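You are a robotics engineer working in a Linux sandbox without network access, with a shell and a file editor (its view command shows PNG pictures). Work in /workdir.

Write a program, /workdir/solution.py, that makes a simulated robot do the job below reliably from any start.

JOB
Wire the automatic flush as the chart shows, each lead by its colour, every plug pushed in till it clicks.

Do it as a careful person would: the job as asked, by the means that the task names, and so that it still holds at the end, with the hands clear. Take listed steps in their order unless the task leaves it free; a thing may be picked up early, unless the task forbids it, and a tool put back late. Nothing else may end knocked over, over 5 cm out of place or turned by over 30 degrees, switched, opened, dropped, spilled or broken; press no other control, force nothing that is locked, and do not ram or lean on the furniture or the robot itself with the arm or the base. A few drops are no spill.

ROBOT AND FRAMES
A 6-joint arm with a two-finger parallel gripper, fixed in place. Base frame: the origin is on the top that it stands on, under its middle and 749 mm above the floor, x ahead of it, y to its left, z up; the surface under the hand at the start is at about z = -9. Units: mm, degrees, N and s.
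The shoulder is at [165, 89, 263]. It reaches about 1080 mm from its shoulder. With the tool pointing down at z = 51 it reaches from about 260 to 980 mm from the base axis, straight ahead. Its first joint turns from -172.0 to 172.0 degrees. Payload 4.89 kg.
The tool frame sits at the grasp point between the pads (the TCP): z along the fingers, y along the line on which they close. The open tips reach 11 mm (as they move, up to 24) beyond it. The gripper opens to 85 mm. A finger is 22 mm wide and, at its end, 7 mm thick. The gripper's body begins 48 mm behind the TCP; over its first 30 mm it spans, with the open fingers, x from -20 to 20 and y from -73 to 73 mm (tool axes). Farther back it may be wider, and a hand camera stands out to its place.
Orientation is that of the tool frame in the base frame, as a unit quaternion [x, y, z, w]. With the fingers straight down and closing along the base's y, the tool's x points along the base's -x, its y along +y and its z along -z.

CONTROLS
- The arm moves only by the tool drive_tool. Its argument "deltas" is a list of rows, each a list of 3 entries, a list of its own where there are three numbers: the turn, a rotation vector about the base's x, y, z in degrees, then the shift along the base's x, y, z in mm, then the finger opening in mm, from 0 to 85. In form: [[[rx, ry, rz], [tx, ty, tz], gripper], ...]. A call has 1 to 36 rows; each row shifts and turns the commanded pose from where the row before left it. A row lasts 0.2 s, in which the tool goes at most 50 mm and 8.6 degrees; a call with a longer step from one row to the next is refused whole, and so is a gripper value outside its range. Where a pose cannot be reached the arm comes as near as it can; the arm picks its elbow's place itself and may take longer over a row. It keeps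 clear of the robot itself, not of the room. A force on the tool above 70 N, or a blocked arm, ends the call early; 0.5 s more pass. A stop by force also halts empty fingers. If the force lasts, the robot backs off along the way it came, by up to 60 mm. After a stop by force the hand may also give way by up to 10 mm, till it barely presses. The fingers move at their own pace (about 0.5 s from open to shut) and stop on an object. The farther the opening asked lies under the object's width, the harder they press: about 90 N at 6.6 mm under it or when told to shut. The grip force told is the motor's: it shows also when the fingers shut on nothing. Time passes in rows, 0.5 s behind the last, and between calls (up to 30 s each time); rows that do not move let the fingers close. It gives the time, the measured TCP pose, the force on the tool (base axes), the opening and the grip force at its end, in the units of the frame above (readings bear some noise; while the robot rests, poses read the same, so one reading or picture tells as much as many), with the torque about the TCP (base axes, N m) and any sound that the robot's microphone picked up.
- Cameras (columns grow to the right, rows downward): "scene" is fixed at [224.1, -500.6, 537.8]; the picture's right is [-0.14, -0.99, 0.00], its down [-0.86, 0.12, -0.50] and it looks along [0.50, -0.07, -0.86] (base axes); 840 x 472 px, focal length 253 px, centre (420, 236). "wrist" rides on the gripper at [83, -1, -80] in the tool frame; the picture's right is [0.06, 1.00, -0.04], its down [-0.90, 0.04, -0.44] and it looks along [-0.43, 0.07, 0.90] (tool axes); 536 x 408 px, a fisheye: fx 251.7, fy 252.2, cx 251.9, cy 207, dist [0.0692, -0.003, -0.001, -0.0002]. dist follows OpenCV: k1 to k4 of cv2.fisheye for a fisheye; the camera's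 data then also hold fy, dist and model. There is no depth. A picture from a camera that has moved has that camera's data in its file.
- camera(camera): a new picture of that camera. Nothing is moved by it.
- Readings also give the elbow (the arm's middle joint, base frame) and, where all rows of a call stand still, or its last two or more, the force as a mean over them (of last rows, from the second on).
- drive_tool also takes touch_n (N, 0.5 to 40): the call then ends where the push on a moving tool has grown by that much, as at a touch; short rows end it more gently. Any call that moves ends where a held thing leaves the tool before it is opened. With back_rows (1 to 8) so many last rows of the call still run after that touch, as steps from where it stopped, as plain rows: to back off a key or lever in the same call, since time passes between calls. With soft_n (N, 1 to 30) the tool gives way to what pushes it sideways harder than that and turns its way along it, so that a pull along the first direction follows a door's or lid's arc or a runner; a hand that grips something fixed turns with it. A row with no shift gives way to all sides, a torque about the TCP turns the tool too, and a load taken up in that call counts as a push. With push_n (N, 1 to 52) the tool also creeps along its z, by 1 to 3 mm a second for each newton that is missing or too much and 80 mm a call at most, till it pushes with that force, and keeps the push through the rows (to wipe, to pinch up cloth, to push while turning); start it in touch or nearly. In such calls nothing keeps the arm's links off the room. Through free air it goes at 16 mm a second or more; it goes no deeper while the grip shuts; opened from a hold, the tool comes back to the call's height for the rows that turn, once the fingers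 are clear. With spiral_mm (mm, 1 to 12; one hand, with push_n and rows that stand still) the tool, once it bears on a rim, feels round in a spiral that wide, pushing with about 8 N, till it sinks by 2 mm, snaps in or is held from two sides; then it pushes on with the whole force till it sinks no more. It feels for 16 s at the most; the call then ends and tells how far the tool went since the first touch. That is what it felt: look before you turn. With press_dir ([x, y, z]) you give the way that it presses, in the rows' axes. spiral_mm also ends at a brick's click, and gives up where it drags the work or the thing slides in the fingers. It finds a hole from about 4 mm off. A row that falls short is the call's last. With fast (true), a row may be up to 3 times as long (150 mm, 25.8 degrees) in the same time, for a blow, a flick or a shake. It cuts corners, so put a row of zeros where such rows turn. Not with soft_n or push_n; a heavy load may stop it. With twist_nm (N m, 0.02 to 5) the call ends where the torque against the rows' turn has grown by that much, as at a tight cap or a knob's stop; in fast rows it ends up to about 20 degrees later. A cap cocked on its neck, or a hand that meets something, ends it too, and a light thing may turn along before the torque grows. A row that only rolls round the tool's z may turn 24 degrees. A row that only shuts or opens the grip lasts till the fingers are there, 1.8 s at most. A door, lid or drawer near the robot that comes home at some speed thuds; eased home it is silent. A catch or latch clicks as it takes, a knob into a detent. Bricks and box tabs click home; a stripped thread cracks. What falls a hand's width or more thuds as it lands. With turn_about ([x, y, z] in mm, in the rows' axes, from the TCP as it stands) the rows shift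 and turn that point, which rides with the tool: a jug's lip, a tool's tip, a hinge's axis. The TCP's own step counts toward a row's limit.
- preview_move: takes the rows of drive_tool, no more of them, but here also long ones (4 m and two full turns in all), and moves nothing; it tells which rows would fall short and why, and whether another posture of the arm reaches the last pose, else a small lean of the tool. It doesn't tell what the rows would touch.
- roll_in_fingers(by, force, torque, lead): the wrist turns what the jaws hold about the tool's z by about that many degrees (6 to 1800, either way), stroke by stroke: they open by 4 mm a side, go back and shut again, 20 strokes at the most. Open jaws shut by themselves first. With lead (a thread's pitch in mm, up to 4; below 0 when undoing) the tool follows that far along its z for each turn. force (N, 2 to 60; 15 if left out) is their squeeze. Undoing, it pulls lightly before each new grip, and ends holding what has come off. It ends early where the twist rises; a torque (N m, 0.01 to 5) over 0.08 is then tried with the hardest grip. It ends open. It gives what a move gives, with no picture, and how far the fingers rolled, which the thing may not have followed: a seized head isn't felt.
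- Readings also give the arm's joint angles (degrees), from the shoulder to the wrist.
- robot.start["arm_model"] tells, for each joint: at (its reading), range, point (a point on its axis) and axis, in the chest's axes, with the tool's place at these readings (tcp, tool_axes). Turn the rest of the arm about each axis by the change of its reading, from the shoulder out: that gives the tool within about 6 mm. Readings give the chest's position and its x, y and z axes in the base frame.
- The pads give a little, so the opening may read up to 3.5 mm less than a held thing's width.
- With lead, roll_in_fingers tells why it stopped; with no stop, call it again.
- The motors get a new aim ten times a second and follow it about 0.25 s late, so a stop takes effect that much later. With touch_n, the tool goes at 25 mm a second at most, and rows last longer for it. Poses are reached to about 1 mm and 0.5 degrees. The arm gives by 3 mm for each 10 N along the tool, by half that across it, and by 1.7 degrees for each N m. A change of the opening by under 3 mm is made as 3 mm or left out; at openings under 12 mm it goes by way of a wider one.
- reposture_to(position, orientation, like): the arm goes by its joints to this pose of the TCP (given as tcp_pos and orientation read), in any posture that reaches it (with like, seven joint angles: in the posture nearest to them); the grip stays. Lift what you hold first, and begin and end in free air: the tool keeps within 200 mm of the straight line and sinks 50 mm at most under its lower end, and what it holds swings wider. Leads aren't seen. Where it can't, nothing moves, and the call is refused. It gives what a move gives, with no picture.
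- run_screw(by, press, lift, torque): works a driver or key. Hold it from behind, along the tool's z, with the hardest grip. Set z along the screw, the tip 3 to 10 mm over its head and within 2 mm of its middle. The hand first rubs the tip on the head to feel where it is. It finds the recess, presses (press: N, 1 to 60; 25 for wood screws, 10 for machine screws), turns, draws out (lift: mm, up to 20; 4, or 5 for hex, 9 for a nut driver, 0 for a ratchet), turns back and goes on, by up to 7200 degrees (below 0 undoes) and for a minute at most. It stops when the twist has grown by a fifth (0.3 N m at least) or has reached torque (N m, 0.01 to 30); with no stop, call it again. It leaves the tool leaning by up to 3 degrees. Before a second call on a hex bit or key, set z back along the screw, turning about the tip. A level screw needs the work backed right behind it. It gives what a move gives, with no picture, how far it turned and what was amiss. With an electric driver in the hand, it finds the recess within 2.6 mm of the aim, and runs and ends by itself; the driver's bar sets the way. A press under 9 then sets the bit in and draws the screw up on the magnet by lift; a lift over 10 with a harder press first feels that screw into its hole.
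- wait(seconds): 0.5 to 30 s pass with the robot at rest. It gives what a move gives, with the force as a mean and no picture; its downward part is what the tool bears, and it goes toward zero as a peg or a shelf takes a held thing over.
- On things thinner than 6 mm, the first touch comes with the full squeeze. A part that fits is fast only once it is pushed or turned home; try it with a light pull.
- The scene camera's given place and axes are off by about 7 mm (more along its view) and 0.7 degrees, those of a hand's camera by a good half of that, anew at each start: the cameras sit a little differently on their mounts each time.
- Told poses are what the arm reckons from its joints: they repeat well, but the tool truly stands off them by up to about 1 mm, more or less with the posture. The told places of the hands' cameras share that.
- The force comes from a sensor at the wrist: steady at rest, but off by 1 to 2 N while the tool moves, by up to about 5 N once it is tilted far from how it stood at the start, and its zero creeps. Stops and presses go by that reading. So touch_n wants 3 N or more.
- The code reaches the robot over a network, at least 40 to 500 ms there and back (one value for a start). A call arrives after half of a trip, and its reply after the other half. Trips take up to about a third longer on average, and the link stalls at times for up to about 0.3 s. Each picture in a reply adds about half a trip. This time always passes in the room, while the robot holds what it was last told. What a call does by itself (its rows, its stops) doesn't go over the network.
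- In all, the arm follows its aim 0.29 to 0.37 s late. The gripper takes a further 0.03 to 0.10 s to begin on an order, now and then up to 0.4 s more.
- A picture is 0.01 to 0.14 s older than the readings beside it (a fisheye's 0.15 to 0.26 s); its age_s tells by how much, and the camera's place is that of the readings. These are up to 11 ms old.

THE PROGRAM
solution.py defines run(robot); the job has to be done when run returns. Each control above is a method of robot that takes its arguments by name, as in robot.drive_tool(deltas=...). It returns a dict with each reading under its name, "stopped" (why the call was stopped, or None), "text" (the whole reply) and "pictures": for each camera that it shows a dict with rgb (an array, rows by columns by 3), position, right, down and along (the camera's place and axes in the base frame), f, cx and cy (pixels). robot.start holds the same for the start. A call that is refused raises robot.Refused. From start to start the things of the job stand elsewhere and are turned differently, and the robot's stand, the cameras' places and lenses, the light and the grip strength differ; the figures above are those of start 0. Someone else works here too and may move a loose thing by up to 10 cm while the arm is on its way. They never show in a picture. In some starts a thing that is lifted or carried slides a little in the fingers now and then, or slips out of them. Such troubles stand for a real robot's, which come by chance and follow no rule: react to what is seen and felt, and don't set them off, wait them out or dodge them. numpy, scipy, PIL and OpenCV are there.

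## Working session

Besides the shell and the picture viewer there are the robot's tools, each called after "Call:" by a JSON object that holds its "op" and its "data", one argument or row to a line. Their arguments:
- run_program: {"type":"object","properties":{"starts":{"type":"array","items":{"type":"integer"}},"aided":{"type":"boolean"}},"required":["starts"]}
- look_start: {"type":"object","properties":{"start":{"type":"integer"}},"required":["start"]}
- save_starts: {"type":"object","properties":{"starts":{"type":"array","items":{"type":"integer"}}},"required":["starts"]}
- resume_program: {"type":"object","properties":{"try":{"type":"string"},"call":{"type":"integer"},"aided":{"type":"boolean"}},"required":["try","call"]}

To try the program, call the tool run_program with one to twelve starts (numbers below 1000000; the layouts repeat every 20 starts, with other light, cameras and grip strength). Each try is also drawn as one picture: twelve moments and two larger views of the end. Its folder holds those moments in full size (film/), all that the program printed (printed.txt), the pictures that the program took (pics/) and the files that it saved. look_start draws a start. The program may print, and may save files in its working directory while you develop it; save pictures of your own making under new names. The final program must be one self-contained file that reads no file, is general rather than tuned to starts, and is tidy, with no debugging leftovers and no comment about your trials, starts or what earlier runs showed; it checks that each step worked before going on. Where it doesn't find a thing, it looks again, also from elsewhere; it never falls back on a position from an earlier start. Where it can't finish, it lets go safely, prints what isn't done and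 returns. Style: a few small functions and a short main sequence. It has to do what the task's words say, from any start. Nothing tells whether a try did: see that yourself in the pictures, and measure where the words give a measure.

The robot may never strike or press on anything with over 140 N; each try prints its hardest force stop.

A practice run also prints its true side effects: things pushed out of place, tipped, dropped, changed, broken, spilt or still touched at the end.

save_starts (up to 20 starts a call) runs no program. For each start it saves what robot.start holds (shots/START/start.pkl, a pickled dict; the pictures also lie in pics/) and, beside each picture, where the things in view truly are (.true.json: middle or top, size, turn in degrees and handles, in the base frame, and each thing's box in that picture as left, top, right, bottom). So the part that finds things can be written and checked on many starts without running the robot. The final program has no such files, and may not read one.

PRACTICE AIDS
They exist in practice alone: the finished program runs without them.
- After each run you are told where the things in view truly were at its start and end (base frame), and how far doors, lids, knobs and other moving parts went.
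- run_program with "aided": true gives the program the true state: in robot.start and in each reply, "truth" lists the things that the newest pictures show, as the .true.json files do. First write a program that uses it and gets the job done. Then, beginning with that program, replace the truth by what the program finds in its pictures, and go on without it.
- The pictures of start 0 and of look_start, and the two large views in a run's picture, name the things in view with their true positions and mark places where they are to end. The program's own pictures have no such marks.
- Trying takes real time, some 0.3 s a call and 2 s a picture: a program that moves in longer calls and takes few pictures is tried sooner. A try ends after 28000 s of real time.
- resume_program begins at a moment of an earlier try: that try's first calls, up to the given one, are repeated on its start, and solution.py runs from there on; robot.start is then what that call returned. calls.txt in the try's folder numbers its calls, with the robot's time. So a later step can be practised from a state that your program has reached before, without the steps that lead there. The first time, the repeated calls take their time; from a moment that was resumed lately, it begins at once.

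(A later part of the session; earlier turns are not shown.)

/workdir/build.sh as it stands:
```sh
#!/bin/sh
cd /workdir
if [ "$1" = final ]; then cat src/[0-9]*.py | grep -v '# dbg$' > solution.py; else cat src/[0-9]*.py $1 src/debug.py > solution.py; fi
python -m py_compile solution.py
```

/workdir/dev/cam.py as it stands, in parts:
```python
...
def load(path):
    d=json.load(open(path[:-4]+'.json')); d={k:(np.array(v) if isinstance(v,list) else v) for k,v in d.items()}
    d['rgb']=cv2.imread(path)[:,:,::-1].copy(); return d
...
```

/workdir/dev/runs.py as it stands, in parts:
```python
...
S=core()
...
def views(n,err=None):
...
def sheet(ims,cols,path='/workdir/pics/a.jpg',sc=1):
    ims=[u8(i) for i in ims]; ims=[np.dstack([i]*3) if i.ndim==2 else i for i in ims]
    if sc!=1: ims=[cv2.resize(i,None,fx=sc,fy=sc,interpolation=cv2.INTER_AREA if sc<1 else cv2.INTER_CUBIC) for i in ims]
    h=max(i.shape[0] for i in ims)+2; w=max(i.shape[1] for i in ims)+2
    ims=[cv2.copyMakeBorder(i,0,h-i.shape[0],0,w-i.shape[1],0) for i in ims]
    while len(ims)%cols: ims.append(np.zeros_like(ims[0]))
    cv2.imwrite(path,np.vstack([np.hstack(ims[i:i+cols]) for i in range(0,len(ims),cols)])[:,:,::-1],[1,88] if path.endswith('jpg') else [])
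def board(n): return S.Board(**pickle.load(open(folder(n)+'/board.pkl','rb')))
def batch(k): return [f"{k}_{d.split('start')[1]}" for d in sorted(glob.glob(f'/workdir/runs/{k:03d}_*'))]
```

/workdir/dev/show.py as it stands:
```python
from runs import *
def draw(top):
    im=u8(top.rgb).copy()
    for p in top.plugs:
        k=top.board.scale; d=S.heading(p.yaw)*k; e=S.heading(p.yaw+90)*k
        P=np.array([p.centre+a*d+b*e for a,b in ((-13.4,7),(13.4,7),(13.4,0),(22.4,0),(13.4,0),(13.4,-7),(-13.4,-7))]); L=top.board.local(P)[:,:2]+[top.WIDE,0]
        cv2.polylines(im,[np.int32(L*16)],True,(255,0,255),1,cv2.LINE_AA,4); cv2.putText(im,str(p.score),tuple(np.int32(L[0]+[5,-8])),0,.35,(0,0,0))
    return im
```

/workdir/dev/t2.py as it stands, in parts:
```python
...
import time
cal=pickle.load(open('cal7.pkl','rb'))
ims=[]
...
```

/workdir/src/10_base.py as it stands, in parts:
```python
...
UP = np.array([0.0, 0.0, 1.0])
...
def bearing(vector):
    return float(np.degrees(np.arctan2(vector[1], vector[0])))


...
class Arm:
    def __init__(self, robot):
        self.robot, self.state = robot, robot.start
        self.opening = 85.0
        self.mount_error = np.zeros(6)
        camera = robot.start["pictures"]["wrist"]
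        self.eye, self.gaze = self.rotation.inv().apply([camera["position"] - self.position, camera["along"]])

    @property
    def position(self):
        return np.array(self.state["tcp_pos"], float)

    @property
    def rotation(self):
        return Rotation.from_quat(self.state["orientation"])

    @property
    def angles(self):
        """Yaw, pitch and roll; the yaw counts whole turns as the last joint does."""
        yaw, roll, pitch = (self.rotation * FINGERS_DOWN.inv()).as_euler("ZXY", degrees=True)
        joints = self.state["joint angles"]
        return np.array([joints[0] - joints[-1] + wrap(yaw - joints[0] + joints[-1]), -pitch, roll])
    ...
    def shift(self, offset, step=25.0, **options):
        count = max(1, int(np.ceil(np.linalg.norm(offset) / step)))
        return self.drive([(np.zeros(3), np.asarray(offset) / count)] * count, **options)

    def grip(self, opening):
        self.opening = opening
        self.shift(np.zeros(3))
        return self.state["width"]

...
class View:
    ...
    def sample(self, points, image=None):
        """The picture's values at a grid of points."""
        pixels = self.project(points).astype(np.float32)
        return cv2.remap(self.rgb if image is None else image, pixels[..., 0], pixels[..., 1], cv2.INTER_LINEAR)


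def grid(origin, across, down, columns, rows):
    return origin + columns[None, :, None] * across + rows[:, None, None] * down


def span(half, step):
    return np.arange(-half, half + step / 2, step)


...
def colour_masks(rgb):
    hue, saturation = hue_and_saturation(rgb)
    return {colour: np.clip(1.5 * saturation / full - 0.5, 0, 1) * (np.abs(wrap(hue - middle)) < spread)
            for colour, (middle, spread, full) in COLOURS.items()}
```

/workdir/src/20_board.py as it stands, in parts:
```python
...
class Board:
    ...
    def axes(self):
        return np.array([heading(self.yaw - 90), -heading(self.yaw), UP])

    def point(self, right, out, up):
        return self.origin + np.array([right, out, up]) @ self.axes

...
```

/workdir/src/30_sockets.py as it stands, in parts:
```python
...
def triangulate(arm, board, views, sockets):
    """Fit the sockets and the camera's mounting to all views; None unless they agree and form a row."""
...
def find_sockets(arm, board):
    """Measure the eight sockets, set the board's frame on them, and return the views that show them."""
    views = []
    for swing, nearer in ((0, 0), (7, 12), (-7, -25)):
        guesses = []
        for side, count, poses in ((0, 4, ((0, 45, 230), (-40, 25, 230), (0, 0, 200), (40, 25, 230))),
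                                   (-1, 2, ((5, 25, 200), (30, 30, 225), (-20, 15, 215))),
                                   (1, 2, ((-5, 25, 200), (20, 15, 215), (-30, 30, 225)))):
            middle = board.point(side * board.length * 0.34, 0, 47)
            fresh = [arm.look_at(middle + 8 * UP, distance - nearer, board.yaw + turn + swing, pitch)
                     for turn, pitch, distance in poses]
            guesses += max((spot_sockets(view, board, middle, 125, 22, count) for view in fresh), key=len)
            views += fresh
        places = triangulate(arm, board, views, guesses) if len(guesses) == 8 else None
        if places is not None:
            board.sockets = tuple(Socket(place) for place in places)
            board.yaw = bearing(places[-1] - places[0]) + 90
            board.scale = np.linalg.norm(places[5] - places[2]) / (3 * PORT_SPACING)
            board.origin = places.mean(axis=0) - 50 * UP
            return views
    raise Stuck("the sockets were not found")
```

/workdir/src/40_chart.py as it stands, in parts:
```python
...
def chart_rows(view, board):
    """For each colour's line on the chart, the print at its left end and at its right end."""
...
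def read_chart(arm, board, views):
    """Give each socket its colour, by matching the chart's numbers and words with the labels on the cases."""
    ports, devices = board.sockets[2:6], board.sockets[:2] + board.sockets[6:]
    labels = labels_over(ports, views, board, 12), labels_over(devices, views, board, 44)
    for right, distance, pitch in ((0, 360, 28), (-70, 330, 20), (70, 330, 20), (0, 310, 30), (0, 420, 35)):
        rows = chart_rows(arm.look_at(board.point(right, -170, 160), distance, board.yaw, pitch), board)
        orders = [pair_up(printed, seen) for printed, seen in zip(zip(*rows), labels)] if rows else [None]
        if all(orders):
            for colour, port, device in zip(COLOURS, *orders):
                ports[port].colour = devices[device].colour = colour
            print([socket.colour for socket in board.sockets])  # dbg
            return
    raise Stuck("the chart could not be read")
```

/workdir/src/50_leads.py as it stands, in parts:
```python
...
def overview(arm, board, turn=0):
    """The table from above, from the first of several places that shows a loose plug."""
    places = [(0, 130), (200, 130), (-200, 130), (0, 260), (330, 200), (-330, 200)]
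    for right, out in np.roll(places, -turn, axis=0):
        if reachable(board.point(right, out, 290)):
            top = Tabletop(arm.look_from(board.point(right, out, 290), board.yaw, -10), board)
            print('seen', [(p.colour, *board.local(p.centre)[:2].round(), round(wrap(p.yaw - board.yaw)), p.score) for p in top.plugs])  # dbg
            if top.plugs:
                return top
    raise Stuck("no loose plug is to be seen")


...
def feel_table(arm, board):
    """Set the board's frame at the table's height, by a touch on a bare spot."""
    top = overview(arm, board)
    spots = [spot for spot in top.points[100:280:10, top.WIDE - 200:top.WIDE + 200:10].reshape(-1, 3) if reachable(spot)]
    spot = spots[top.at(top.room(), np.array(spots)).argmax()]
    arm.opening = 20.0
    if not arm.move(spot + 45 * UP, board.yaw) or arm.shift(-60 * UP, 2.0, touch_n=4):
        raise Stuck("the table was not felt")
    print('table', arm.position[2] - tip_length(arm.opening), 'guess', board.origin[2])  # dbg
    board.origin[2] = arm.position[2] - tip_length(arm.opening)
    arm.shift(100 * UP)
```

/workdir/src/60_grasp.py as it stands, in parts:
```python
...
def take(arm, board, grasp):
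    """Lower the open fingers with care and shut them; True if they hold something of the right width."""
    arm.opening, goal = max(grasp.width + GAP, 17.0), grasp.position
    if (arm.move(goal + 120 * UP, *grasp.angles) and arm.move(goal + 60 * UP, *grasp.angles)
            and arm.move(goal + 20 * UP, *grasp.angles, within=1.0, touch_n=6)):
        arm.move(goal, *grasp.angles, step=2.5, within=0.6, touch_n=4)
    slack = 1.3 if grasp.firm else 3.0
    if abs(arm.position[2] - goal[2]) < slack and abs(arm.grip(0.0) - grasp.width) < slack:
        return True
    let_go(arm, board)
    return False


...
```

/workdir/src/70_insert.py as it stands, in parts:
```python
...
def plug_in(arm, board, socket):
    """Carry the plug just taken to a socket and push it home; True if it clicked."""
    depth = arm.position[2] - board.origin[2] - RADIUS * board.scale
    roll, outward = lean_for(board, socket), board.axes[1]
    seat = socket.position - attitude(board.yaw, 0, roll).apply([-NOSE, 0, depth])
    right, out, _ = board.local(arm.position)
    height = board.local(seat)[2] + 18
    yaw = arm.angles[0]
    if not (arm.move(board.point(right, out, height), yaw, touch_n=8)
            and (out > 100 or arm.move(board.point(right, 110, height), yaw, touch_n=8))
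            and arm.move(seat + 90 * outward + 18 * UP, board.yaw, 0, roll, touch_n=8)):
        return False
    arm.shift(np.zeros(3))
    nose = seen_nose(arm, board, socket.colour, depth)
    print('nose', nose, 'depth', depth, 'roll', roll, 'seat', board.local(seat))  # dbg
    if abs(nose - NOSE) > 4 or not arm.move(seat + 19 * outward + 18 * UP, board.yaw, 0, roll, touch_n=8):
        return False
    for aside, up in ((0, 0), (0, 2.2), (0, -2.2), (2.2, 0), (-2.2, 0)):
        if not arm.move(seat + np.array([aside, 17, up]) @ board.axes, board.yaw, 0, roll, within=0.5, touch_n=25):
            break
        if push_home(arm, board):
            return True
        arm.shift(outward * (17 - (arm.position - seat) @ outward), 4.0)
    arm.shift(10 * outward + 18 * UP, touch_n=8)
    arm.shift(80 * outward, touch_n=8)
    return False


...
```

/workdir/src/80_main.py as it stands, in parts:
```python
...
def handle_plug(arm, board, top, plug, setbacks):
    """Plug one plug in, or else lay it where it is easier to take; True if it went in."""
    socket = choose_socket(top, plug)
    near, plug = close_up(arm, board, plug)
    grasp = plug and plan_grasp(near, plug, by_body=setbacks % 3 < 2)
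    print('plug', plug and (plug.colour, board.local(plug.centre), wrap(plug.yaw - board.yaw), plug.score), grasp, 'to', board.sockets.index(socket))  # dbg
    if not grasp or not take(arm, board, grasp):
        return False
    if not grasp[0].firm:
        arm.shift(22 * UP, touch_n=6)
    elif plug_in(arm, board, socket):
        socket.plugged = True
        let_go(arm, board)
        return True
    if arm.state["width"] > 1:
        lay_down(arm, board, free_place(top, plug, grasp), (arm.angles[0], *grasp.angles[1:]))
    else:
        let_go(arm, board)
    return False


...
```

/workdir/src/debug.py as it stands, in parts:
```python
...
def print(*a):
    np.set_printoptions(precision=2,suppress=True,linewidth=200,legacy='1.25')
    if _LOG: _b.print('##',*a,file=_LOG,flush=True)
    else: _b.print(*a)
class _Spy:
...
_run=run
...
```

Call:
{"op": "run_program", "data": {
  "starts": [40,41,42,43,44,45],
  "aided": true
}}

```text
start 40: the program ran to its end; ended at 67 s after 53 calls; force stops 0; side effects: none; picture: runs/008_start40/film.png
truly, at the start (base frame, mm): yellow lead middle [425.0, -259.0, -6.0]; yellow plug middle [571.0, -254.0, -2.0], turned -98.0 degrees; yellow plug middle [563.0, -305.0, -2.0], turned 81.0 degrees; red lead middle [839.0, -68.0, -6.0]; red plug middle [723.0, -91.0, -2.0], turned -72.0 degrees; red plug middle [693.0, -143.0, -2.0], turned -59.0 degrees; green lead middle [831.0, -187.0, -6.0]; green plug middle [673.0, -179.0, -2.0], turned -82.0 degrees; green plug middle [720.0, -279.0, -2.0], turned -85.0 degrees; blue lead middle [306.0, -193.0, -5.0]; blue plug middle [432.0, -158.0, -2.0], turned -124.0 degrees; blue plug middle [455.0, -256.0, -2.0], turned 90.0 degrees; wiring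 chart middle [517.0, -591.0, 115.0], turned 179.0 degrees
truly, at the end (base frame, mm): yellow lead middle [425.0, -259.0, -6.0]; yellow plug middle [571.0, -254.0, -2.0], turned -98.0 degrees; yellow plug middle [563.0, -305.0, -2.0], turned 81.0 degrees; red lead middle [839.0, -68.0, -6.0]; red plug middle [723.0, -91.0, -2.0], turned -72.0 degrees; red plug middle [693.0, -143.0, -2.0], turned -59.0 degrees; green lead middle [831.0, -187.0, -6.0]; green plug middle [673.0, -179.0, -2.0], turned -82.0 degrees; green plug middle [720.0, -279.0, -2.0], turned -85.0 degrees; blue lead middle [306.0, -193.0, -5.0]; blue plug middle [432.0, -158.0, -2.0], turned -124.0 degrees; blue plug middle [455.0, -256.0, -2.0], turned 90.0 degrees; wiring chart middle [517.0, -591.0, 115.0], turned 179.0 degrees

start 41: the program ran to its end; ended at 65 s after 53 calls; force stops 0; side effects: none; picture: runs/008_start41/film.png
truly, at the start (base frame, mm): yellow lead middle [420.0, -316.0, -5.0]; yellow plug middle [537.0, -238.0, -1.0], turned -67.0 degrees; yellow plug middle [577.0, -334.0, -1.0], turned 88.0 degrees; red lead middle [750.0, -110.0, -5.0]; red plug middle [588.0, -82.0, -1.0], turned 81.0 degrees; red plug middle [635.0, -170.0, -1.0], turned -84.0 degrees; green lead middle [791.0, -230.0, -5.0]; green plug middle [677.0, -225.0, -1.0], turned 149.0 degrees; green plug middle [643.0, -290.0, -1.0], turned 95.0 degrees; blue lead middle [340.0, -181.0, -5.0]; blue plug middle [505.0, -179.0, -1.0], turned 115.0 degrees; blue plug middle [430.0, -186.0, -1.0], turned -68.0 degrees; wiring chart middle [650.0, -596.0, 128.0], turned -170.0 degrees
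truly, at the end (base frame, mm): yellow lead middle [420.0, -316.0, -5.0]; yellow plug middle [537.0, -238.0, -1.0], turned -67.0 degrees; yellow plug middle [577.0, -334.0, -1.0], turned 88.0 degrees; red lead middle [750.0, -110.0, -5.0]; red plug middle [588.0, -82.0, -1.0], turned 81.0 degrees; red plug middle [635.0, -170.0, -1.0], turned -84.0 degrees; green lead middle [791.0, -230.0, -5.0]; green plug middle [677.0, -225.0, -1.0], turned 149.0 degrees; green plug middle [643.0, -290.0, -1.0], turned 95.0 degrees; blue lead middle [340.0, -181.0, -5.0]; blue plug middle [505.0, -179.0, -1.0], turned 115.0 degrees; blue plug middle [430.0, -186.0, -1.0], turned -68.0 degrees; wiring chart middle [650.0, -596.0, 128.0], turned -170.0 degrees

start 42: the program ran to its end; ended at 77 s after 53 calls; force stops 0; side effects: none; picture: runs/008_start42/film.png
truly, at the start (base frame, mm): yellow lead middle [235.0, -647.0, -1.0]; yellow plug middle [144.0, -533.0, 3.0], turned 28.0 degrees; yellow plug middle [191.0, -508.0, 3.0], turned -152.0 degrees; red lead middle [139.0, -309.0, -1.0]; red plug middle [64.0, -445.0, 3.0], turned -24.0 degrees; red plug middle [176.0, -455.0, 3.0], turned 178.0 degrees; green lead middle [289.0, -374.0, -1.0]; green plug middle [279.0, -489.0, 3.0], turned -20.0 degrees; green plug middle [254.0, -534.0, 3.0], turned 161.0 degrees; blue lead middle [220.0, -722.0, 0.0]; blue plug middle [219.0, -597.0, 3.0], turned -27.0 degrees; blue plug middle [280.0, -573.0, 3.0], turned -30.0 degrees
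truly, at the end (base frame, mm): yellow lead middle [235.0, -647.0, -1.0]; yellow plug middle [144.0, -533.0, 3.0], turned 28.0 degrees; yellow plug middle [191.0, -508.0, 3.0], turned -152.0 degrees; red lead middle [139.0, -309.0, -1.0]; red plug middle [64.0, -445.0, 3.0], turned -24.0 degrees; red plug middle [176.0, -455.0, 3.0], turned 178.0 degrees; green lead middle [289.0, -374.0, -1.0]; green plug middle [279.0, -489.0, 3.0], turned -20.0 degrees; green plug middle [254.0, -534.0, 3.0], turned 161.0 degrees; blue lead middle [220.0, -722.0, 0.0]; blue plug middle [219.0, -597.0, 3.0], turned -27.0 degrees; blue plug middle [280.0, -573.0, 3.0], turned -30.0 degrees; wiring chart middle [591.0, -455.0, 139.0], turned -98.0 degrees

start 43: the program ran to its end; ended at 70 s after 53 calls; force stops 0; side effects: none; picture: runs/008_start43/film.png
truly, at the start (base frame, mm): yellow lead middle [81.0, -628.0, 1.0]; yellow plug middle [141.0, -499.0, 5.0], turned -63.0 degrees; yellow plug middle [244.0, -602.0, 5.0], turned -93.0 degrees; red lead middle [94.0, -314.0, 1.0]; red plug middle [72.0, -467.0, 5.0], turned 21.0 degrees; red plug middle [124.0, -441.0, 5.0], turned -13.0 degrees; green lead middle [335.0, -313.0, 1.0]; green plug middle [311.0, -392.0, 5.0], turned -2.0 degrees; green plug middle [295.0, -483.0, 5.0], turned 134.0 degrees; blue lead middle [295.0, -775.0, 1.0]; blue plug middle [257.0, -635.0, 5.0], turned -159.0 degrees; blue plug middle [351.0, -634.0, 5.0], turned -10.0 degrees; wiring chart middle [594.0, -476.0, 127.0], turned -87.0 degrees
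truly, at the end (base frame, mm): yellow lead middle [81.0, -628.0, 1.0]; yellow plug middle [141.0, -499.0, 5.0], turned -63.0 degrees; yellow plug middle [244.0, -602.0, 5.0], turned -93.0 degrees; red lead middle [94.0, -314.0, 1.0]; red plug middle [72.0, -467.0, 5.0], turned 21.0 degrees; red plug middle [124.0, -441.0, 5.0], turned -13.0 degrees; green lead middle [335.0, -313.0, 1.0]; green plug middle [311.0, -392.0, 5.0], turned -2.0 degrees; green plug middle [295.0, -483.0, 5.0], turned 134.0 degrees; blue lead middle [295.0, -775.0, 1.0]; blue plug middle [257.0, -635.0, 5.0], turned -159.0 degrees; blue plug middle [351.0, -634.0, 5.0], turned -10.0 degrees; wiring chart middle [594.0, -476.0, 127.0], turned -87.0 degrees

start 44: the program ran to its end; ended at 60 s after 53 calls; force stops 0; side effects: none; picture: runs/008_start44/film.png
truly, at the start (base frame, mm): yellow lead middle [448.0, 148.0, -2.0]; yellow plug middle [552.0, 171.0, 1.0], turned 83.0 degrees; yellow plug middle [601.0, 204.0, 1.0], turned 95.0 degrees; red lead middle [581.0, 335.0, -4.0]; red plug middle [443.0, 269.0, 1.0], turned 122.0 degrees; red plug middle [495.0, 223.0, 1.0], turned 147.0 degrees; green lead middle [687.0, 247.0, -4.0]; green plug middle [656.0, 106.0, 1.0], turned -9.0 degrees; green plug middle [676.0, 102.0, 1.0], turned 167.0 degrees; blue lead middle [371.0, -83.0, -4.0]; blue plug middle [463.0, 14.0, 1.0], turned 135.0 degrees; blue plug middle [495.0, 8.0, 1.0], turned -42.0 degrees
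truly, at the end (base frame, mm): yellow lead middle [448.0, 148.0, -2.0]; yellow plug middle [552.0, 171.0, 1.0], turned 83.0 degrees; yellow plug middle [601.0, 204.0, 1.0], turned 95.0 degrees; red lead middle [581.0, 335.0, -4.0]; red plug middle [443.0, 269.0, 1.0], turned 122.0 degrees; red plug middle [495.0, 223.0, 1.0], turned 147.0 degrees; green lead middle [687.0, 247.0, -4.0]; green plug middle [656.0, 106.0, 1.0], turned -9.0 degrees; green plug middle [676.0, 102.0, 1.0], turned 167.0 degrees; blue lead middle [371.0, -83.0, -4.0]; blue plug middle [463.0, 14.0, 1.0], turned 135.0 degrees; blue plug middle [495.0, 8.0, 1.0], turned -42.0 degrees; wiring chart middle [820.0, -131.0, 120.0], turned -138.0 degrees

start 45: the program ran to its end; ended at 63 s after 53 calls; force stops 0; side effects: none; picture: runs/008_start45/film.png
truly, at the start (base frame, mm): yellow lead middle [172.0, -681.0, 2.0]; yellow plug middle [183.0, -535.0, 6.0], turned -9.0 degrees; yellow plug middle [260.0, -561.0, 6.0], turned 152.0 degrees; red lead middle [170.0, -233.0, 2.0]; red plug middle [148.0, -358.0, 6.0], turned -157.0 degrees; red plug middle [250.0, -380.0, 6.0], turned -157.0 degrees; green lead middle [316.0, -336.0, 2.0]; green plug middle [277.0, -431.0, 6.0], turned -165.0 degrees; green plug middle [285.0, -505.0, 6.0], turned 161.0 degrees; blue lead middle [335.0, -842.0, 3.0]; blue plug middle [334.0, -691.0, 6.0], turned -53.0 degrees; blue plug middle [332.0, -719.0, 6.0], turned 18.0 degrees; wiring chart middle [618.0, -524.0, 137.0], turned -92.0 degrees
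truly, at the end (base frame, mm): yellow lead middle [172.0, -681.0, 2.0]; yellow plug middle [183.0, -535.0, 6.0], turned -9.0 degrees; yellow plug middle [260.0, -561.0, 6.0], turned 152.0 degrees; red lead middle [170.0, -233.0, 2.0]; red plug middle [148.0, -358.0, 6.0], turned -157.0 degrees; red plug middle [250.0, -380.0, 6.0], turned -157.0 degrees; green lead middle [316.0, -336.0, 2.0]; green plug middle [277.0, -431.0, 6.0], turned -165.0 degrees; green plug middle [285.0, -505.0, 6.0], turned 161.0 degrees; blue lead middle [335.0, -842.0, 3.0]; blue plug middle [334.0, -691.0, 6.0], turned -53.0 degrees; blue plug middle [332.0, -719.0, 6.0], turned 18.0 degrees; wiring chart middle [618.0, -524.0, 137.0], turned -92.0 degrees
```

```bash
cd /workdir && for s in 40 42 44; do grep '##' runs/008_start$s/log.txt | cut -c1-220; done; tail -7 runs/008_start40/log.txt | cut -c1-250
```

```text
## rough 0.38043684 Board(origin=array([ 493.51, -383.46,    0.  ]), yaw=-84.16919323752963, length=760.0000000000001, scale=1.0, sockets=())
## 0.93948084 Board(origin=array([ 543.35, -379.47,    0.  ]), yaw=-85.41919323752963, length=851.9999999999999, scale=1.0, sockets=())
## mount [-2.7  -0.02 -0.36  0.05 -0.36  0.23] rms 0.17 0.29 [5. 4. 4. 5. 3. 6. 6. 3.]
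## [-0.14  0.19  0.94  0.91] 0.15
## [0.23 0.07 0.98 0.97] 0.11
## [0.54 0.   0.35 0.91] 0.41
## [0.01 0.15 0.72 0.  ] 0.02
## [0.   0.   0.96 0.92] 0.11
## [ 0.17 -0.01  0.97  0.95] 0.11
## [-0.17  0.23  0.94  0.9 ] 0.14
## [0.19 0.04 0.98 0.94] 0.15
## [-0.15  0.2   0.93  0.88] 0.15
## [ 0.18 -0.09  0.97  0.91] 0.12
## The wiring is not done: the chart could not be read
## rough 0.42714664 Board(origin=array([ 361.51, -549.21,    0.  ]), yaw=-5.0, length=863.9999999999999, scale=1.0, sockets=())
## 0.9216636 Board(origin=array([ 357.16, -552.83,    0.  ]), yaw=-5.25, length=872.0, scale=1.0, sockets=())
## mount [-0.49 -0.57  2.53 -0.04 -0.39  0.02] rms 0.12 0.27 [6. 4. 4. 4. 3. 6. 6. 3.]
## [-0.12  0.17  0.95  0.89] 0.14
## [-0.11 -0.05  0.98  0.97] 0.2
## [-0.1   0.2   0.94  0.91] 0.18
## [-0.09 -0.06  0.98  0.98] 0.17
## [-0.13  0.17  0.93  0.88] 0.13
## [-0.07 -0.09  0.96  0.97] 0.2
## [-0.12  0.2   0.94  0.92] 0.16
## [-0.09 -0.08  0.97  0.98] 0.17
## [-0.1   0.16  0.94  0.91] 0.16
## [-0.18 -0.07  0.98  0.97] 0.15
## The wiring is not done: the chart could not be read
## rough 0.4021569 Board(origin=array([669.41,  47.37,   0.  ]), yaw=-50.0829274491186, length=863.9999999999999, scale=1.0, sockets=())
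## 0.90769666 Board(origin=array([661.77,  40.92,   0.  ]), yaw=-49.8329274491186, length=868.0, scale=1.0, sockets=())
## mount [ 3.33  1.71 -0.29 -0.07  0.26  0.2 ] rms 0.16 0.44 [6. 4. 4. 4. 3. 6. 6. 3.]
## [0.   0.08 0.95 0.91] 0.08
## [0.02 0.1  0.99 0.97] 0.15
## [0.   0.1  0.94 0.89] 0.1
## [0.   0.1  0.97 0.97] 0.15
## [0.   0.   0.92 0.81] 0.0
## [0.01 0.   0.97 0.98] 0.18
## [0.   0.09 0.95 0.91] 0.09
## [0.   0.02 0.99 0.98] 0.01
## [0.   0.   0.96 0.89] 0.0
## [-0.08  0.    0.97  0.93] 0.07
## The wiring is not done: the chart could not be read
## [0.19 0.04 0.98 0.94] 0.15
51 read_chart/look_at/look_from/move 65.3 [533.5, -287.9, 318.2] q7 46.4 F [0.6, -1.8, 0.0] w 85.3  
52 read_chart/look_at/look_from/shift 66.2 [533.7, -288.4, 318.1] q7 46.4 F [0.79, -1.81, -0.03] w 85.3  
53 PIC 16 read_chart/look_at/look_from/look
## [-0.15  0.2   0.93  0.88] 0.15
## [ 0.18 -0.09  0.97  0.91] 0.12
## The wiring is not done: the chart could not be read
```

```bash
cd /workdir/dev && cat > t3.py <<'E'
from show import *
cal=pickle.load(open('cal7.pkl','rb'))
ims=[]
for n in batch(8)[:3]:
    m,sk=cal['7'+n[1:]]; V=views(n,m); b=board('7'+n[1:]); sk=np.array(sk)
    b.yaw=S.bearing(sk[-1]-sk[0])+90; b.origin=sk.mean(0)-50*S.UP
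    v=V[-5]; S.chart_rows(v,b)
    down = np.array([0, 0.5, -0.866]) @ b.axes
    page = v.sample(S.grid(b.point(0, -170, 150), b.axes[0], down, S.span(340, 1), S.span(150, 1)))
    M=S.colour_masks(page)
    ims+=[page,np.dstack([(M[c]>0.1)*1. for c in ('red','yellow','blue')]),v.page]
sheet(ims,3,sc=0.8)
E
python t3.py
```

```text
(no output)
```

View /workdir/pics/a.jpg

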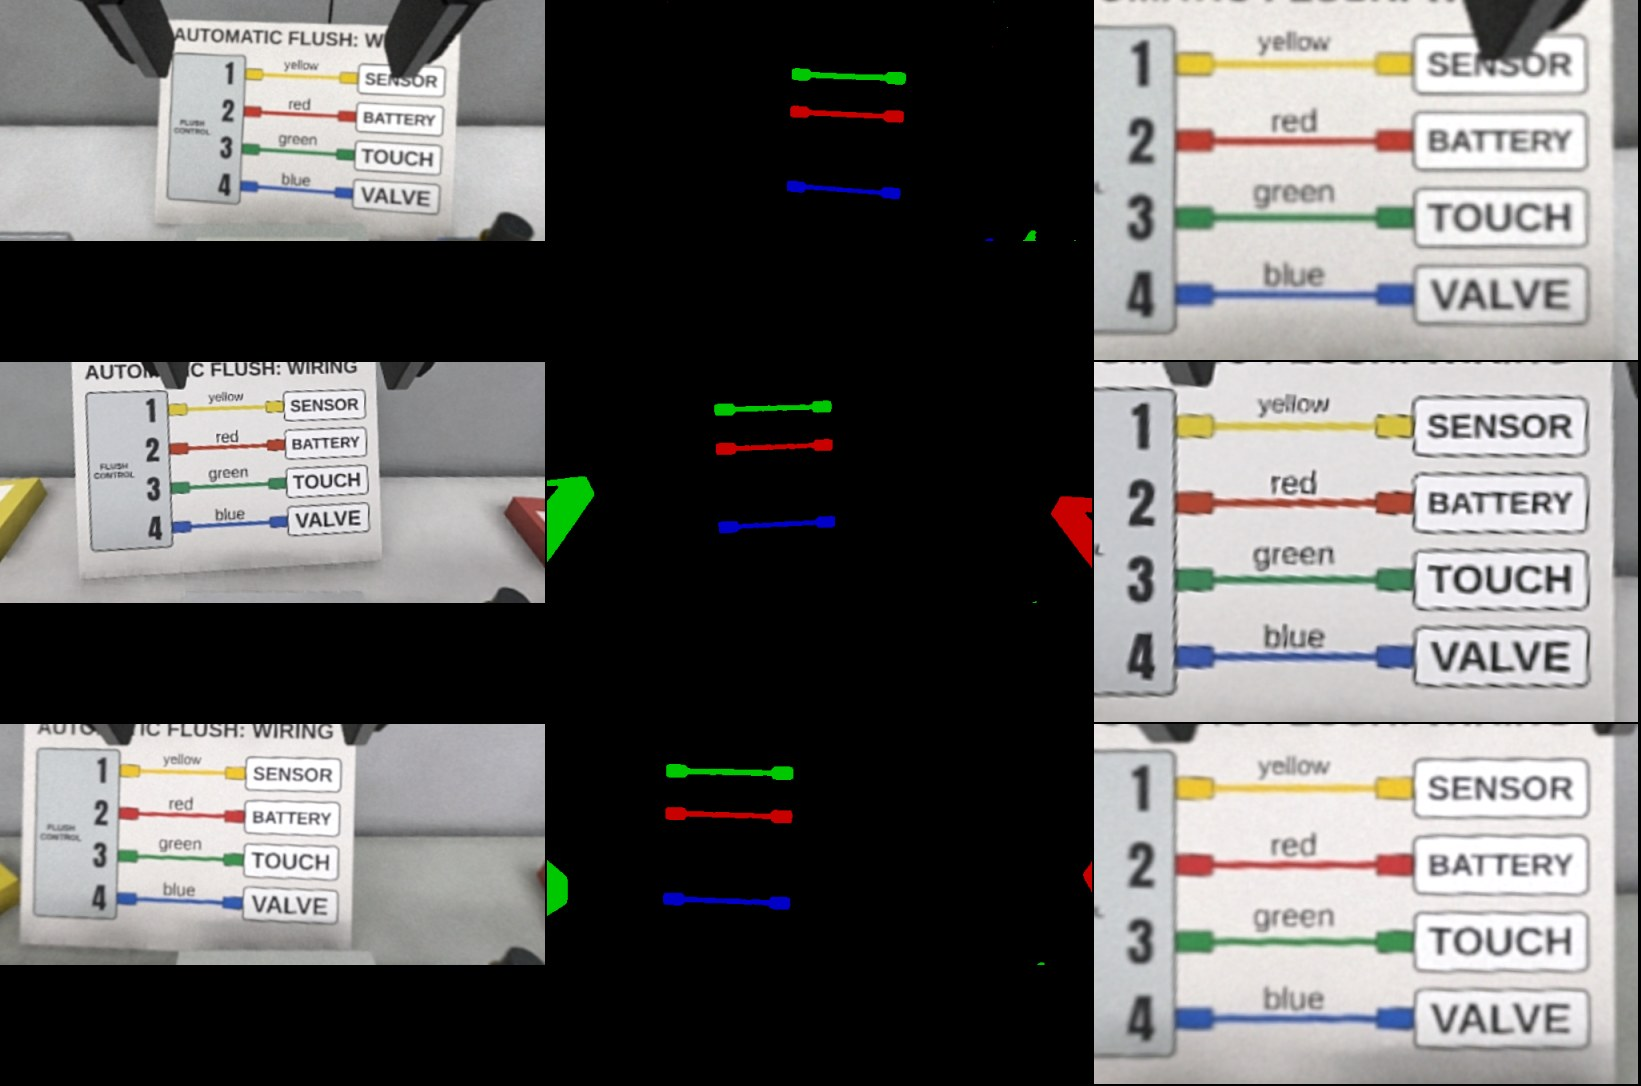

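```bash
cd /workdir && python - <<'E'
s=open('src/30_sockets.py').read()
s=s.replace("        places = triangulate(","        guesses.sort(key=lambda point: point @ board.axes[0])\n        places = triangulate(")
open('src/30_sockets.py','w').write(s)
s=open('src/40_chart.py').read()
s=s.replace("board.point(right, -170, 160)","board.point(right, -170, 200)")
open('src/40_chart.py','w').write(s)
E
./build.sh
```

```text
(no output)
```

Call:
{"op": "run_program", "data": {
  "starts": [40,43,44,45],
  "aided": true
}}

```text
start 40: the program crashed; ended at 86 s after 58 calls; force stops 0; side effects: fs yellow lead b is still touched; picture: runs/009_start40/film.png
truly, at the start (base frame, mm): yellow lead middle [425.0, -259.0, -6.0]; yellow plug middle [571.0, -254.0, -2.0], turned -98.0 degrees; yellow plug middle [563.0, -305.0, -2.0], turned 81.0 degrees; red lead middle [839.0, -68.0, -6.0]; red plug middle [723.0, -91.0, -2.0], turned -72.0 degrees; red plug middle [693.0, -143.0, -2.0], turned -59.0 degrees; green lead middle [831.0, -187.0, -6.0]; green plug middle [673.0, -179.0, -2.0], turned -82.0 degrees; green plug middle [720.0, -279.0, -2.0], turned -85.0 degrees; blue lead middle [306.0, -193.0, -5.0]; blue plug middle [432.0, -158.0, -2.0], turned -124.0 degrees; blue plug middle [455.0, -256.0, -2.0], turned 90.0 degrees; wiring chart middle [517.0, -591.0, 115.0], turned 179.0 degrees
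truly, at the end (base frame, mm): yellow lead middle [425.0, -259.0, -6.0]; yellow plug middle [571.0, -254.0, -2.0], turned -98.0 degrees; yellow plug middle [563.0, -305.0, -2.0], turned 82.0 degrees; red lead middle [839.0, -68.0, -6.0]; red plug middle [723.0, -91.0, -2.0], turned -72.0 degrees; red plug middle [693.0, -143.0, -2.0], turned -59.0 degrees; green lead middle [831.0, -187.0, -6.0]; green plug middle [673.0, -179.0, -2.0], turned -82.0 degrees; green plug middle [720.0, -279.0, -2.0], turned -85.0 degrees; blue lead middle [306.0, -193.0, -5.0]; blue plug middle [432.0, -158.0, -2.0], turned -124.0 degrees; blue plug middle [455.0, -256.0, -2.0], turned 90.0 degrees; wiring chart middle [517.0, -591.0, 115.0], turned 179.0 degrees
Traceback (most recent call last):
  File "solution.py", line 879, in run
    _run(_Spy(robot))
    ~~~~^^^^^^^^^^^^^
  File "solution.py", line 842, in run
    wire(arm, board)
    ~~~~^^^^^^^^^^^^
  File "solution.py", line 826, in wire
    went_in = handle_plug(arm, board, top, plug, setbacks[plug.colour])
  File "solution.py", line 807, in handle_plug
    if not grasp[0].firm:
           ~~~~~^^^
TypeError: 'Grasp' object is not subscriptable

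start 43: the program crashed; ended at 91 s after 58 calls; force stops 0; side effects: fs green lead a is still touched; picture: runs/009_start43/film.png
truly, at the start (base frame, mm): yellow lead middle [81.0, -628.0, 1.0]; yellow plug middle [141.0, -499.0, 5.0], turned -63.0 degrees; yellow plug middle [244.0, -602.0, 5.0], turned -93.0 degrees; red lead middle [94.0, -314.0, 1.0]; red plug middle [72.0, -467.0, 5.0], turned 21.0 degrees; red plug middle [124.0, -441.0, 5.0], turned -13.0 degrees; green lead middle [335.0, -313.0, 1.0]; green plug middle [311.0, -392.0, 5.0], turned -2.0 degrees; green plug middle [295.0, -483.0, 5.0], turned 134.0 degrees; blue lead middle [295.0, -775.0, 1.0]; blue plug middle [257.0, -635.0, 5.0], turned -159.0 degrees; blue plug middle [351.0, -634.0, 5.0], turned -10.0 degrees; wiring chart middle [594.0, -476.0, 127.0], turned -87.0 degrees
truly, at the end (base frame, mm): yellow lead middle [81.0, -628.0, 1.0]; yellow plug middle [141.0, -499.0, 5.0], turned -63.0 degrees; yellow plug middle [244.0, -602.0, 5.0], turned -93.0 degrees; red lead middle [94.0, -314.0, 1.0]; red plug middle [72.0, -467.0, 5.0], turned 21.0 degrees; red plug middle [124.0, -441.0, 5.0], turned -13.0 degrees; green lead middle [335.0, -313.0, 1.0]; green plug middle [311.0, -392.0, 6.0], turned -2.0 degrees; green plug middle [295.0, -483.0, 5.0], turned 134.0 degrees; blue lead middle [295.0, -775.0, 1.0]; blue plug middle [257.0, -635.0, 5.0], turned -159.0 degrees; blue plug middle [351.0, -634.0, 5.0], turned -10.0 degrees; wiring chart middle [594.0, -476.0, 127.0], turned -87.0 degrees; carton of cable ties middle [607.0, -59.0, 20.0], turned -114.0 degrees
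Traceback (most recent call last):
  File "solution.py", line 879, in run
    _run(_Spy(robot))
    ~~~~^^^^^^^^^^^^^
  File "solution.py", line 842, in run
    wire(arm, board)
    ~~~~^^^^^^^^^^^^
  File "solution.py", line 826, in wire
    went_in = handle_plug(arm, board, top, plug, setbacks[plug.colour])
  File "solution.py", line 807, in handle_plug
    if not grasp[0].firm:
           ~~~~~^^^
TypeError: 'Grasp' object is not subscriptable

start 44: the program crashed; ended at 104 s after 73 calls; force stops 0; side effects: fs yellow lead b is still touched; picture: runs/009_start44/film.png
truly, at the start (base frame, mm): yellow lead middle [448.0, 148.0, -2.0]; yellow plug middle [552.0, 171.0, 1.0], turned 83.0 degrees; yellow plug middle [601.0, 204.0, 1.0], turned 95.0 degrees; red lead middle [581.0, 335.0, -4.0]; red plug middle [443.0, 269.0, 1.0], turned 122.0 degrees; red plug middle [495.0, 223.0, 1.0], turned 147.0 degrees; green lead middle [687.0, 247.0, -4.0]; green plug middle [656.0, 106.0, 1.0], turned -9.0 degrees; green plug middle [676.0, 102.0, 1.0], turned 167.0 degrees; blue lead middle [371.0, -83.0, -4.0]; blue plug middle [463.0, 14.0, 1.0], turned 135.0 degrees; blue plug middle [495.0, 8.0, 1.0], turned -42.0 degrees
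truly, at the end (base frame, mm): yellow lead middle [448.0, 148.0, -2.0]; yellow plug middle [553.0, 171.0, 1.0], turned 83.0 degrees; yellow plug middle [601.0, 205.0, 1.0], turned 95.0 degrees; red lead middle [581.0, 335.0, -4.0]; red plug middle [443.0, 269.0, 1.0], turned 122.0 degrees; red plug middle [495.0, 223.0, 1.0], turned 147.0 degrees; green lead middle [688.0, 247.0, -4.0]; green plug middle [658.0, 106.0, 1.0], turned -6.0 degrees; green plug middle [679.0, 102.0, 1.0], turned 166.0 degrees; blue lead middle [371.0, -83.0, -4.0]; blue plug middle [463.0, 14.0, 1.0], turned 135.0 degrees; blue plug middle [495.0, 8.0, 1.0], turned -42.0 degrees; wiring chart middle [820.0, -131.0, 120.0], turned -138.0 degrees
Traceback (most recent call last):
  File "solution.py", line 879, in run
    _run(_Spy(robot))
    ~~~~^^^^^^^^^^^^^
  File "solution.py", line 842, in run
    wire(arm, board)
    ~~~~^^^^^^^^^^^^
  File "solution.py", line 826, in wire
    went_in = handle_plug(arm, board, top, plug, setbacks[plug.colour])
  File "solution.py", line 807, in handle_plug
    if not grasp[0].firm:
           ~~~~~^^^
TypeError: 'Grasp' object is not subscriptable

start 45: the program crashed; ended at 85 s after 60 calls; force stops 0; side effects: fs green lead b is still touched; picture: runs/009_start45/film.png
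truly, at the start (base frame, mm): yellow lead middle [172.0, -681.0, 2.0]; yellow plug middle [183.0, -535.0, 6.0], turned -9.0 degrees; yellow plug middle [260.0, -561.0, 6.0], turned 152.0 degrees; red lead middle [170.0, -233.0, 2.0]; red plug middle [148.0, -358.0, 6.0], turned -157.0 degrees; red plug middle [250.0, -380.0, 6.0], turned -157.0 degrees; green lead middle [316.0, -336.0, 2.0]; green plug middle [277.0, -431.0, 6.0], turned -165.0 degrees; green plug middle [285.0, -505.0, 6.0], turned 161.0 degrees; blue lead middle [335.0, -842.0, 3.0]; blue plug middle [334.0, -691.0, 6.0], turned -53.0 degrees; blue plug middle [332.0, -719.0, 6.0], turned 18.0 degrees; wiring chart middle [618.0, -524.0, 137.0], turned -92.0 degrees
truly, at the end (base frame, mm): yellow lead middle [172.0, -681.0, 2.0]; yellow plug middle [183.0, -535.0, 6.0], turned -9.0 degrees; yellow plug middle [260.0, -561.0, 6.0], turned 152.0 degrees; red lead middle [170.0, -233.0, 2.0]; red plug middle [148.0, -358.0, 6.0], turned -157.0 degrees; red plug middle [250.0, -380.0, 6.0], turned -157.0 degrees; green lead middle [316.0, -337.0, 2.0]; green plug middle [277.0, -431.0, 6.0], turned -166.0 degrees; green plug middle [285.0, -505.0, 6.0], turned 161.0 degrees; blue lead middle [335.0, -842.0, 3.0]; blue plug middle [334.0, -691.0, 6.0], turned -53.0 degrees; blue plug middle [332.0, -719.0, 6.0], turned 18.0 degrees; wiring chart middle [618.0, -524.0, 137.0], turned -92.0 degrees
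Traceback (most recent call last):
  File "solution.py", line 879, in run
    _run(_Spy(robot))
    ~~~~^^^^^^^^^^^^^
  File "solution.py", line 842, in run
    wire(arm, board)
    ~~~~^^^^^^^^^^^^
  File "solution.py", line 826, in wire
    went_in = handle_plug(arm, board, top, plug, setbacks[plug.colour])
  File "solution.py", line 807, in handle_plug
    if not grasp[0].firm:
           ~~~~~^^^
TypeError: 'Grasp' object is not subscriptable
```

```bash
cd /workdir && sed -i 's/grasp\[0\]/grasp/' src/80_main.py && python - <<'E'
s=open('src/debug.py').read()
s=s.replace("    _run(_Spy(robot))","    try: _run(_Spy(robot))\n    except Exception:\n        import traceback; print('CRASH',traceback.format_exc())")
open('src/debug.py','w').write(s)
E
./build.sh; python -m pyflakes solution.py; for s in 40 43 45; do grep '##' runs/009_start$s/log.txt | grep -v seen| tail -n +4| cut -c1-250; done; tail -42 runs/009_start44/log.txt | cut -c1-250
```

```text
## [0.88 0.87 0.95 0.9 ] 0.45
## [0.97 0.92 0.96 0.96] 1.12
## ['red', 'yellow', 'yellow', 'red', 'green', 'blue', 'blue', 'green']
## table -8.423642591866054 guess -9.672824133302704
## plug ('yellow', array([-26.97,  79.44,   6.82]), 77.57653376287294, 1.31) Grasp(tips=array([ 556.34, -303.85,   -6.62]), angles=(351.7640500202284, 0, 0), width=13.636532373978692, firm=True, cord=0.0) to 1
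## [0.9  0.39 0.94 0.91] 0.37
## [0.97 0.95 0.98 0.93] 1.25
## ['red', 'yellow', 'yellow', 'red', 'green', 'blue', 'blue', 'green']
## table -1.0236425918660537 guess -2.5638564131859454
## plug ('green', array([-143.99,   74.26,    6.78]), -85.82894656724903, 1.31) Grasp(tips=array([ 310.61, -384.22,    0.78]), angles=(268.40561109774757, 0, 0), width=13.557606631350701, firm=True, cord=0.0) to 4
## [0.92 0.   0.94 0.91] 0.34
## [0.96 0.96 0.98 0.96] 1.29
## ['red', 'yellow', 'yellow', 'red', 'green', 'blue', 'blue', 'green']
## table -0.6236425918660551 guess -2.8827807290156215
## plug ('green', array([-52.42,  93.83,   6.7 ]), -107.62619110170169, 1.32) Grasp(tips=array([ 287.44, -497.22,    1.18]), angles=(251.18477420662924, 0, 0), width=13.402178631314971, firm=True, cord=0.0) to 4
## [0.88 0.54 0.94 0.91] 0.38
## [0.96 0.94 0.98 0.97] 1.27
## ['red', 'yellow', 'yellow', 'red', 'green', 'blue', 'blue', 'green']
42 feel_table/overview/look_from/move 51.5 [573.3, 150.6, 285.8] q7 47.8 F [0.8, -0.6, -0.9] w 85.1  
43 feel_table/overview/look_from/shift 52.4 [574.0, 150.1, 285.7] q7 47.7 F [1.05, -0.75, -0.49] w 85.1  
44 PIC 13 feel_table/overview/look_from/look
## seen [('red', 25.0, 305.0, -98, 1.29), ('red', 14.0, 237.0, -74, 1.3), ('yellow', 2.0, 160.0, 43, 1.27), ('yellow', -57.0, 154.0, 55, 1.26), ('green', -33.0, 44.0, -49, 1.19), ('green', -45.0, 28.0, -52, 1.2), ('blue', 150.0, 74.0, 98, 1.27), ('bl
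45 feel_table/move 56.4 [532.1, 88.9, 48.1] q7 44.2 F [0.4, -0.3, 0.3] w 20.1  
46 feel_table/shift 60.5 [532.8, 89.2, 17.8] q7 44.3 F [0.0, 0.1, 1.0] w 20.1 stopped in row 18: the force on the tool changed by as much  
## table -6.023642591866054 guess -4.123079298343072
47 feel_table/shift 62.0 [532.1, 89.0, 117.7] q7 44.3 F [0.0, -0.5, -1.2] w 20.1  
48 wire/overview/look_from/move 63.7 [573.2, 150.4, 284.6] q7 47.9 F [-0.2, -0.7, -0.4] w 20.1  
49 wire/overview/look_from/shift 64.6 [573.4, 150.0, 284.3] q7 47.9 F [-0.21, -0.77, -0.37] w 20.1  
50 PIC 14 wire/overview/look_from/look
## seen [('red', 25.0, 306.0, -98, 1.29), ('red', 14.0, 238.0, -73, 1.3), ('yellow', 2.0, 160.0, 43, 1.26), ('yellow', -57.0, 154.0, 55, 1.26), ('green', -33.0, 44.0, -49, 1.19), ('green', -51.0, 35.0, 87, 0.97), ('blue', 151.0, 74.0, 98, 1.27), ('bl
51 wire/handle_plug/close_up/look_from/move 68.8 [654.1, 105.3, 138.8] q7 46.7 F [0.3, -0.4, -0.5] w 20.1  
52 wire/handle_plug/close_up/look_from/shift 69.7 [653.9, 105.6, 139.0] q7 46.7 F [0.53, -0.17, -0.4] w 20.1  
53 PIC 15 wire/handle_plug/close_up/look_from/look
## plug ('green', array([-33.15,  42.92,   7.45]), -49.20142900047455, 1.29) Grasp(tips=array([662.14, 143.48,  -5.52]), angles=(623.9054882601047, 0, 0.0), width=4.0, firm=False, cord=40) to 4
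54 wire/handle_plug/take/move 73.2 [662.5, 143.4, 137.8] q7 97.5 F [0.2, -1.0, -1.1] w 17.2  
55 wire/handle_plug/take/move 74.3 [661.9, 143.6, 78.7] q7 97.1 F [-0.1, -0.3, -0.4] w 17.2  
56 wire/handle_plug/take/move 76.6 [661.8, 143.7, 38.4] q7 96.6 F [-0.2, -0.4, -0.3] w 17.2  
57 wire/handle_plug/take/move 79.1 [661.9, 143.7, 18.8] q7 97.2 F [-0.3, -0.4, -0.2] w 17.2  
58 wire/handle_plug/take/grip/shift 80.2 [661.9, 143.7, 18.8] q7 97.4 F [0.05, -0.37, -0.16] w 0.7  
59 wire/handle_plug/take/let_go/grip/shift 81.3 [661.9, 143.6, 18.8] q7 97.2 F [0.21, -0.27, -0.44] w 24.1  
60 wire/handle_plug/take/let_go/shift 83.0 [661.9, 143.4, 138.7] q7 97.2 F [0.4, 0.2, -0.8] w 24.1  
## RESULT green False 00000000 83.0
61 wire/overview/look_from/move 85.1 [573.4, 149.9, 284.6] q7 47.9 F [-0.3, -0.3, -1.7] w 24.1  
62 wire/overview/look_from/shift 86.0 [573.7, 149.8, 284.3] q7 48.0 F [-0.1, -0.09, -1.66] w 24.1  
63 PIC 16 wire/overview/look_from/look
## seen [('red', 25.0, 306.0, -98, 1.28), ('red', 14.0, 238.0, -74, 1.31), ('yellow', 2.0, 160.0, 43, 1.26), ('yellow', -57.0, 154.0, 55, 1.26), ('green', -34.0, 42.0, -46, 1.19), ('green', -54.0, 35.0, 87, 0.94), ('blue', 152.0, 74.0, 98, 1.27), ('b
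64 wire/handle_plug/close_up/look_from/move 90.2 [640.3, 158.6, 139.3] q7 52.2 F [-0.2, 0.4, -0.9] w 24.1  
65 wire/handle_plug/close_up/look_from/shift 91.1 [640.3, 158.6, 139.5] q7 52.2 F [-0.16, 0.32, -0.89] w 24.1  
66 PIC 17 wire/handle_plug/close_up/look_from/look
## plug ('yellow', array([-56.77, 153.72,   7.45]), 54.72793382198759, 1.31) Grasp(tips=array([594.39, 203.79,  -4.22]), angles=(4.834851082566753, 0, 0), width=14.909868410228011, firm=True, cord=0.0) to 2
67 wire/handle_plug/take/move 94.9 [594.5, 205.3, 139.3] q7 2.5 F [0.6, -0.8, -0.7] w 24.1  
68 wire/handle_plug/take/move 96.0 [594.2, 203.0, 80.0] q7 2.2 F [0.2, -0.1, -1.2] w 24.1  
69 wire/handle_plug/take/move 98.4 [594.5, 203.1, 39.2] q7 2.3 F [-0.4, -0.3, -0.1] w 24.1  
70 wire/handle_plug/take/move 100.7 [594.6, 204.5, 20.2] q7 2.6 F [0.6, -0.4, 0.8] w 24.1  
71 wire/handle_plug/take/move 101.6 [593.9, 203.6, 19.2] q7 2.8 F [0.7, -0.3, -0.4] w 24.1  
72 wire/handle_plug/take/move 102.5 [594.6, 204.5, 20.1] q7 2.6 F [1.2, -0.4, -0.3] w 24.1  
73 wire/handle_plug/take/grip/shift 103.6 [594.6, 204.6, 20.1] q7 2.6 F [0.99, -0.45, -0.28] w 14.9  
python3.13: No module named pyflakes
```

```bash
cd /workdir && python - <<'E'
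s=open('src/50_leads.py').read()
s=s.replace("[(0, 130), (200, 130), (-200, 130), (0, 260)","[(0, 95), (200, 95), (-200, 95), (0, 260)")
s=s.replace("    arm.shift(100 * UP)\n","    arm.shift(100 * UP)\n    arm.shut_width = arm.grip(0.0)\n    arm.opening = 20.0\n")
open('src/50_leads.py','w').write(s)
s=open('src/10_base.py').read()
s=s.replace("        self.opening = 85.0\n","        self.opening, self.shut_width = 85.0, 0.0\n")
s=s.replace('''    @property
    def heard_click''','''    @property
    def holding(self):
        return self.opening == 0 and self.state["width"] > self.shut_width + 0.3

    @property
    def heard_click''')
open('src/10_base.py','w').write(s)
s=open('src/60_grasp.py').read()
s=s.replace("step=2.5, within=0.6, touch_n=4","step=2.5, within=1.2, touch_n=4").replace("*grasp.angles, within=1.0, touch_n=6","*grasp.angles, within=1.5, touch_n=6")
s=s.replace('''    slack = 1.3 if grasp.firm else 3.0
    if abs(arm.position[2] - goal[2]) < slack and abs(arm.grip(0.0) - grasp.width) < slack:''','''    slack = 1.3 if grasp.firm else 4.0
    if abs(arm.position[2] - goal[2]) < slack and abs(arm.grip(0.0) - grasp.width) < slack and arm.holding:''')
open('src/60_grasp.py','w').write(s)
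s=open('src/70_insert.py').read()
s=s.replace("within=0.5","within=0.9")
open('src/70_insert.py','w').write(s)
s=open('src/80_main.py').read()
s=s.replace('arm.state["width"] > 1','arm.holding')
open('src/80_main.py','w').write(s)
E
./build.sh
```

```text
(no output)
```

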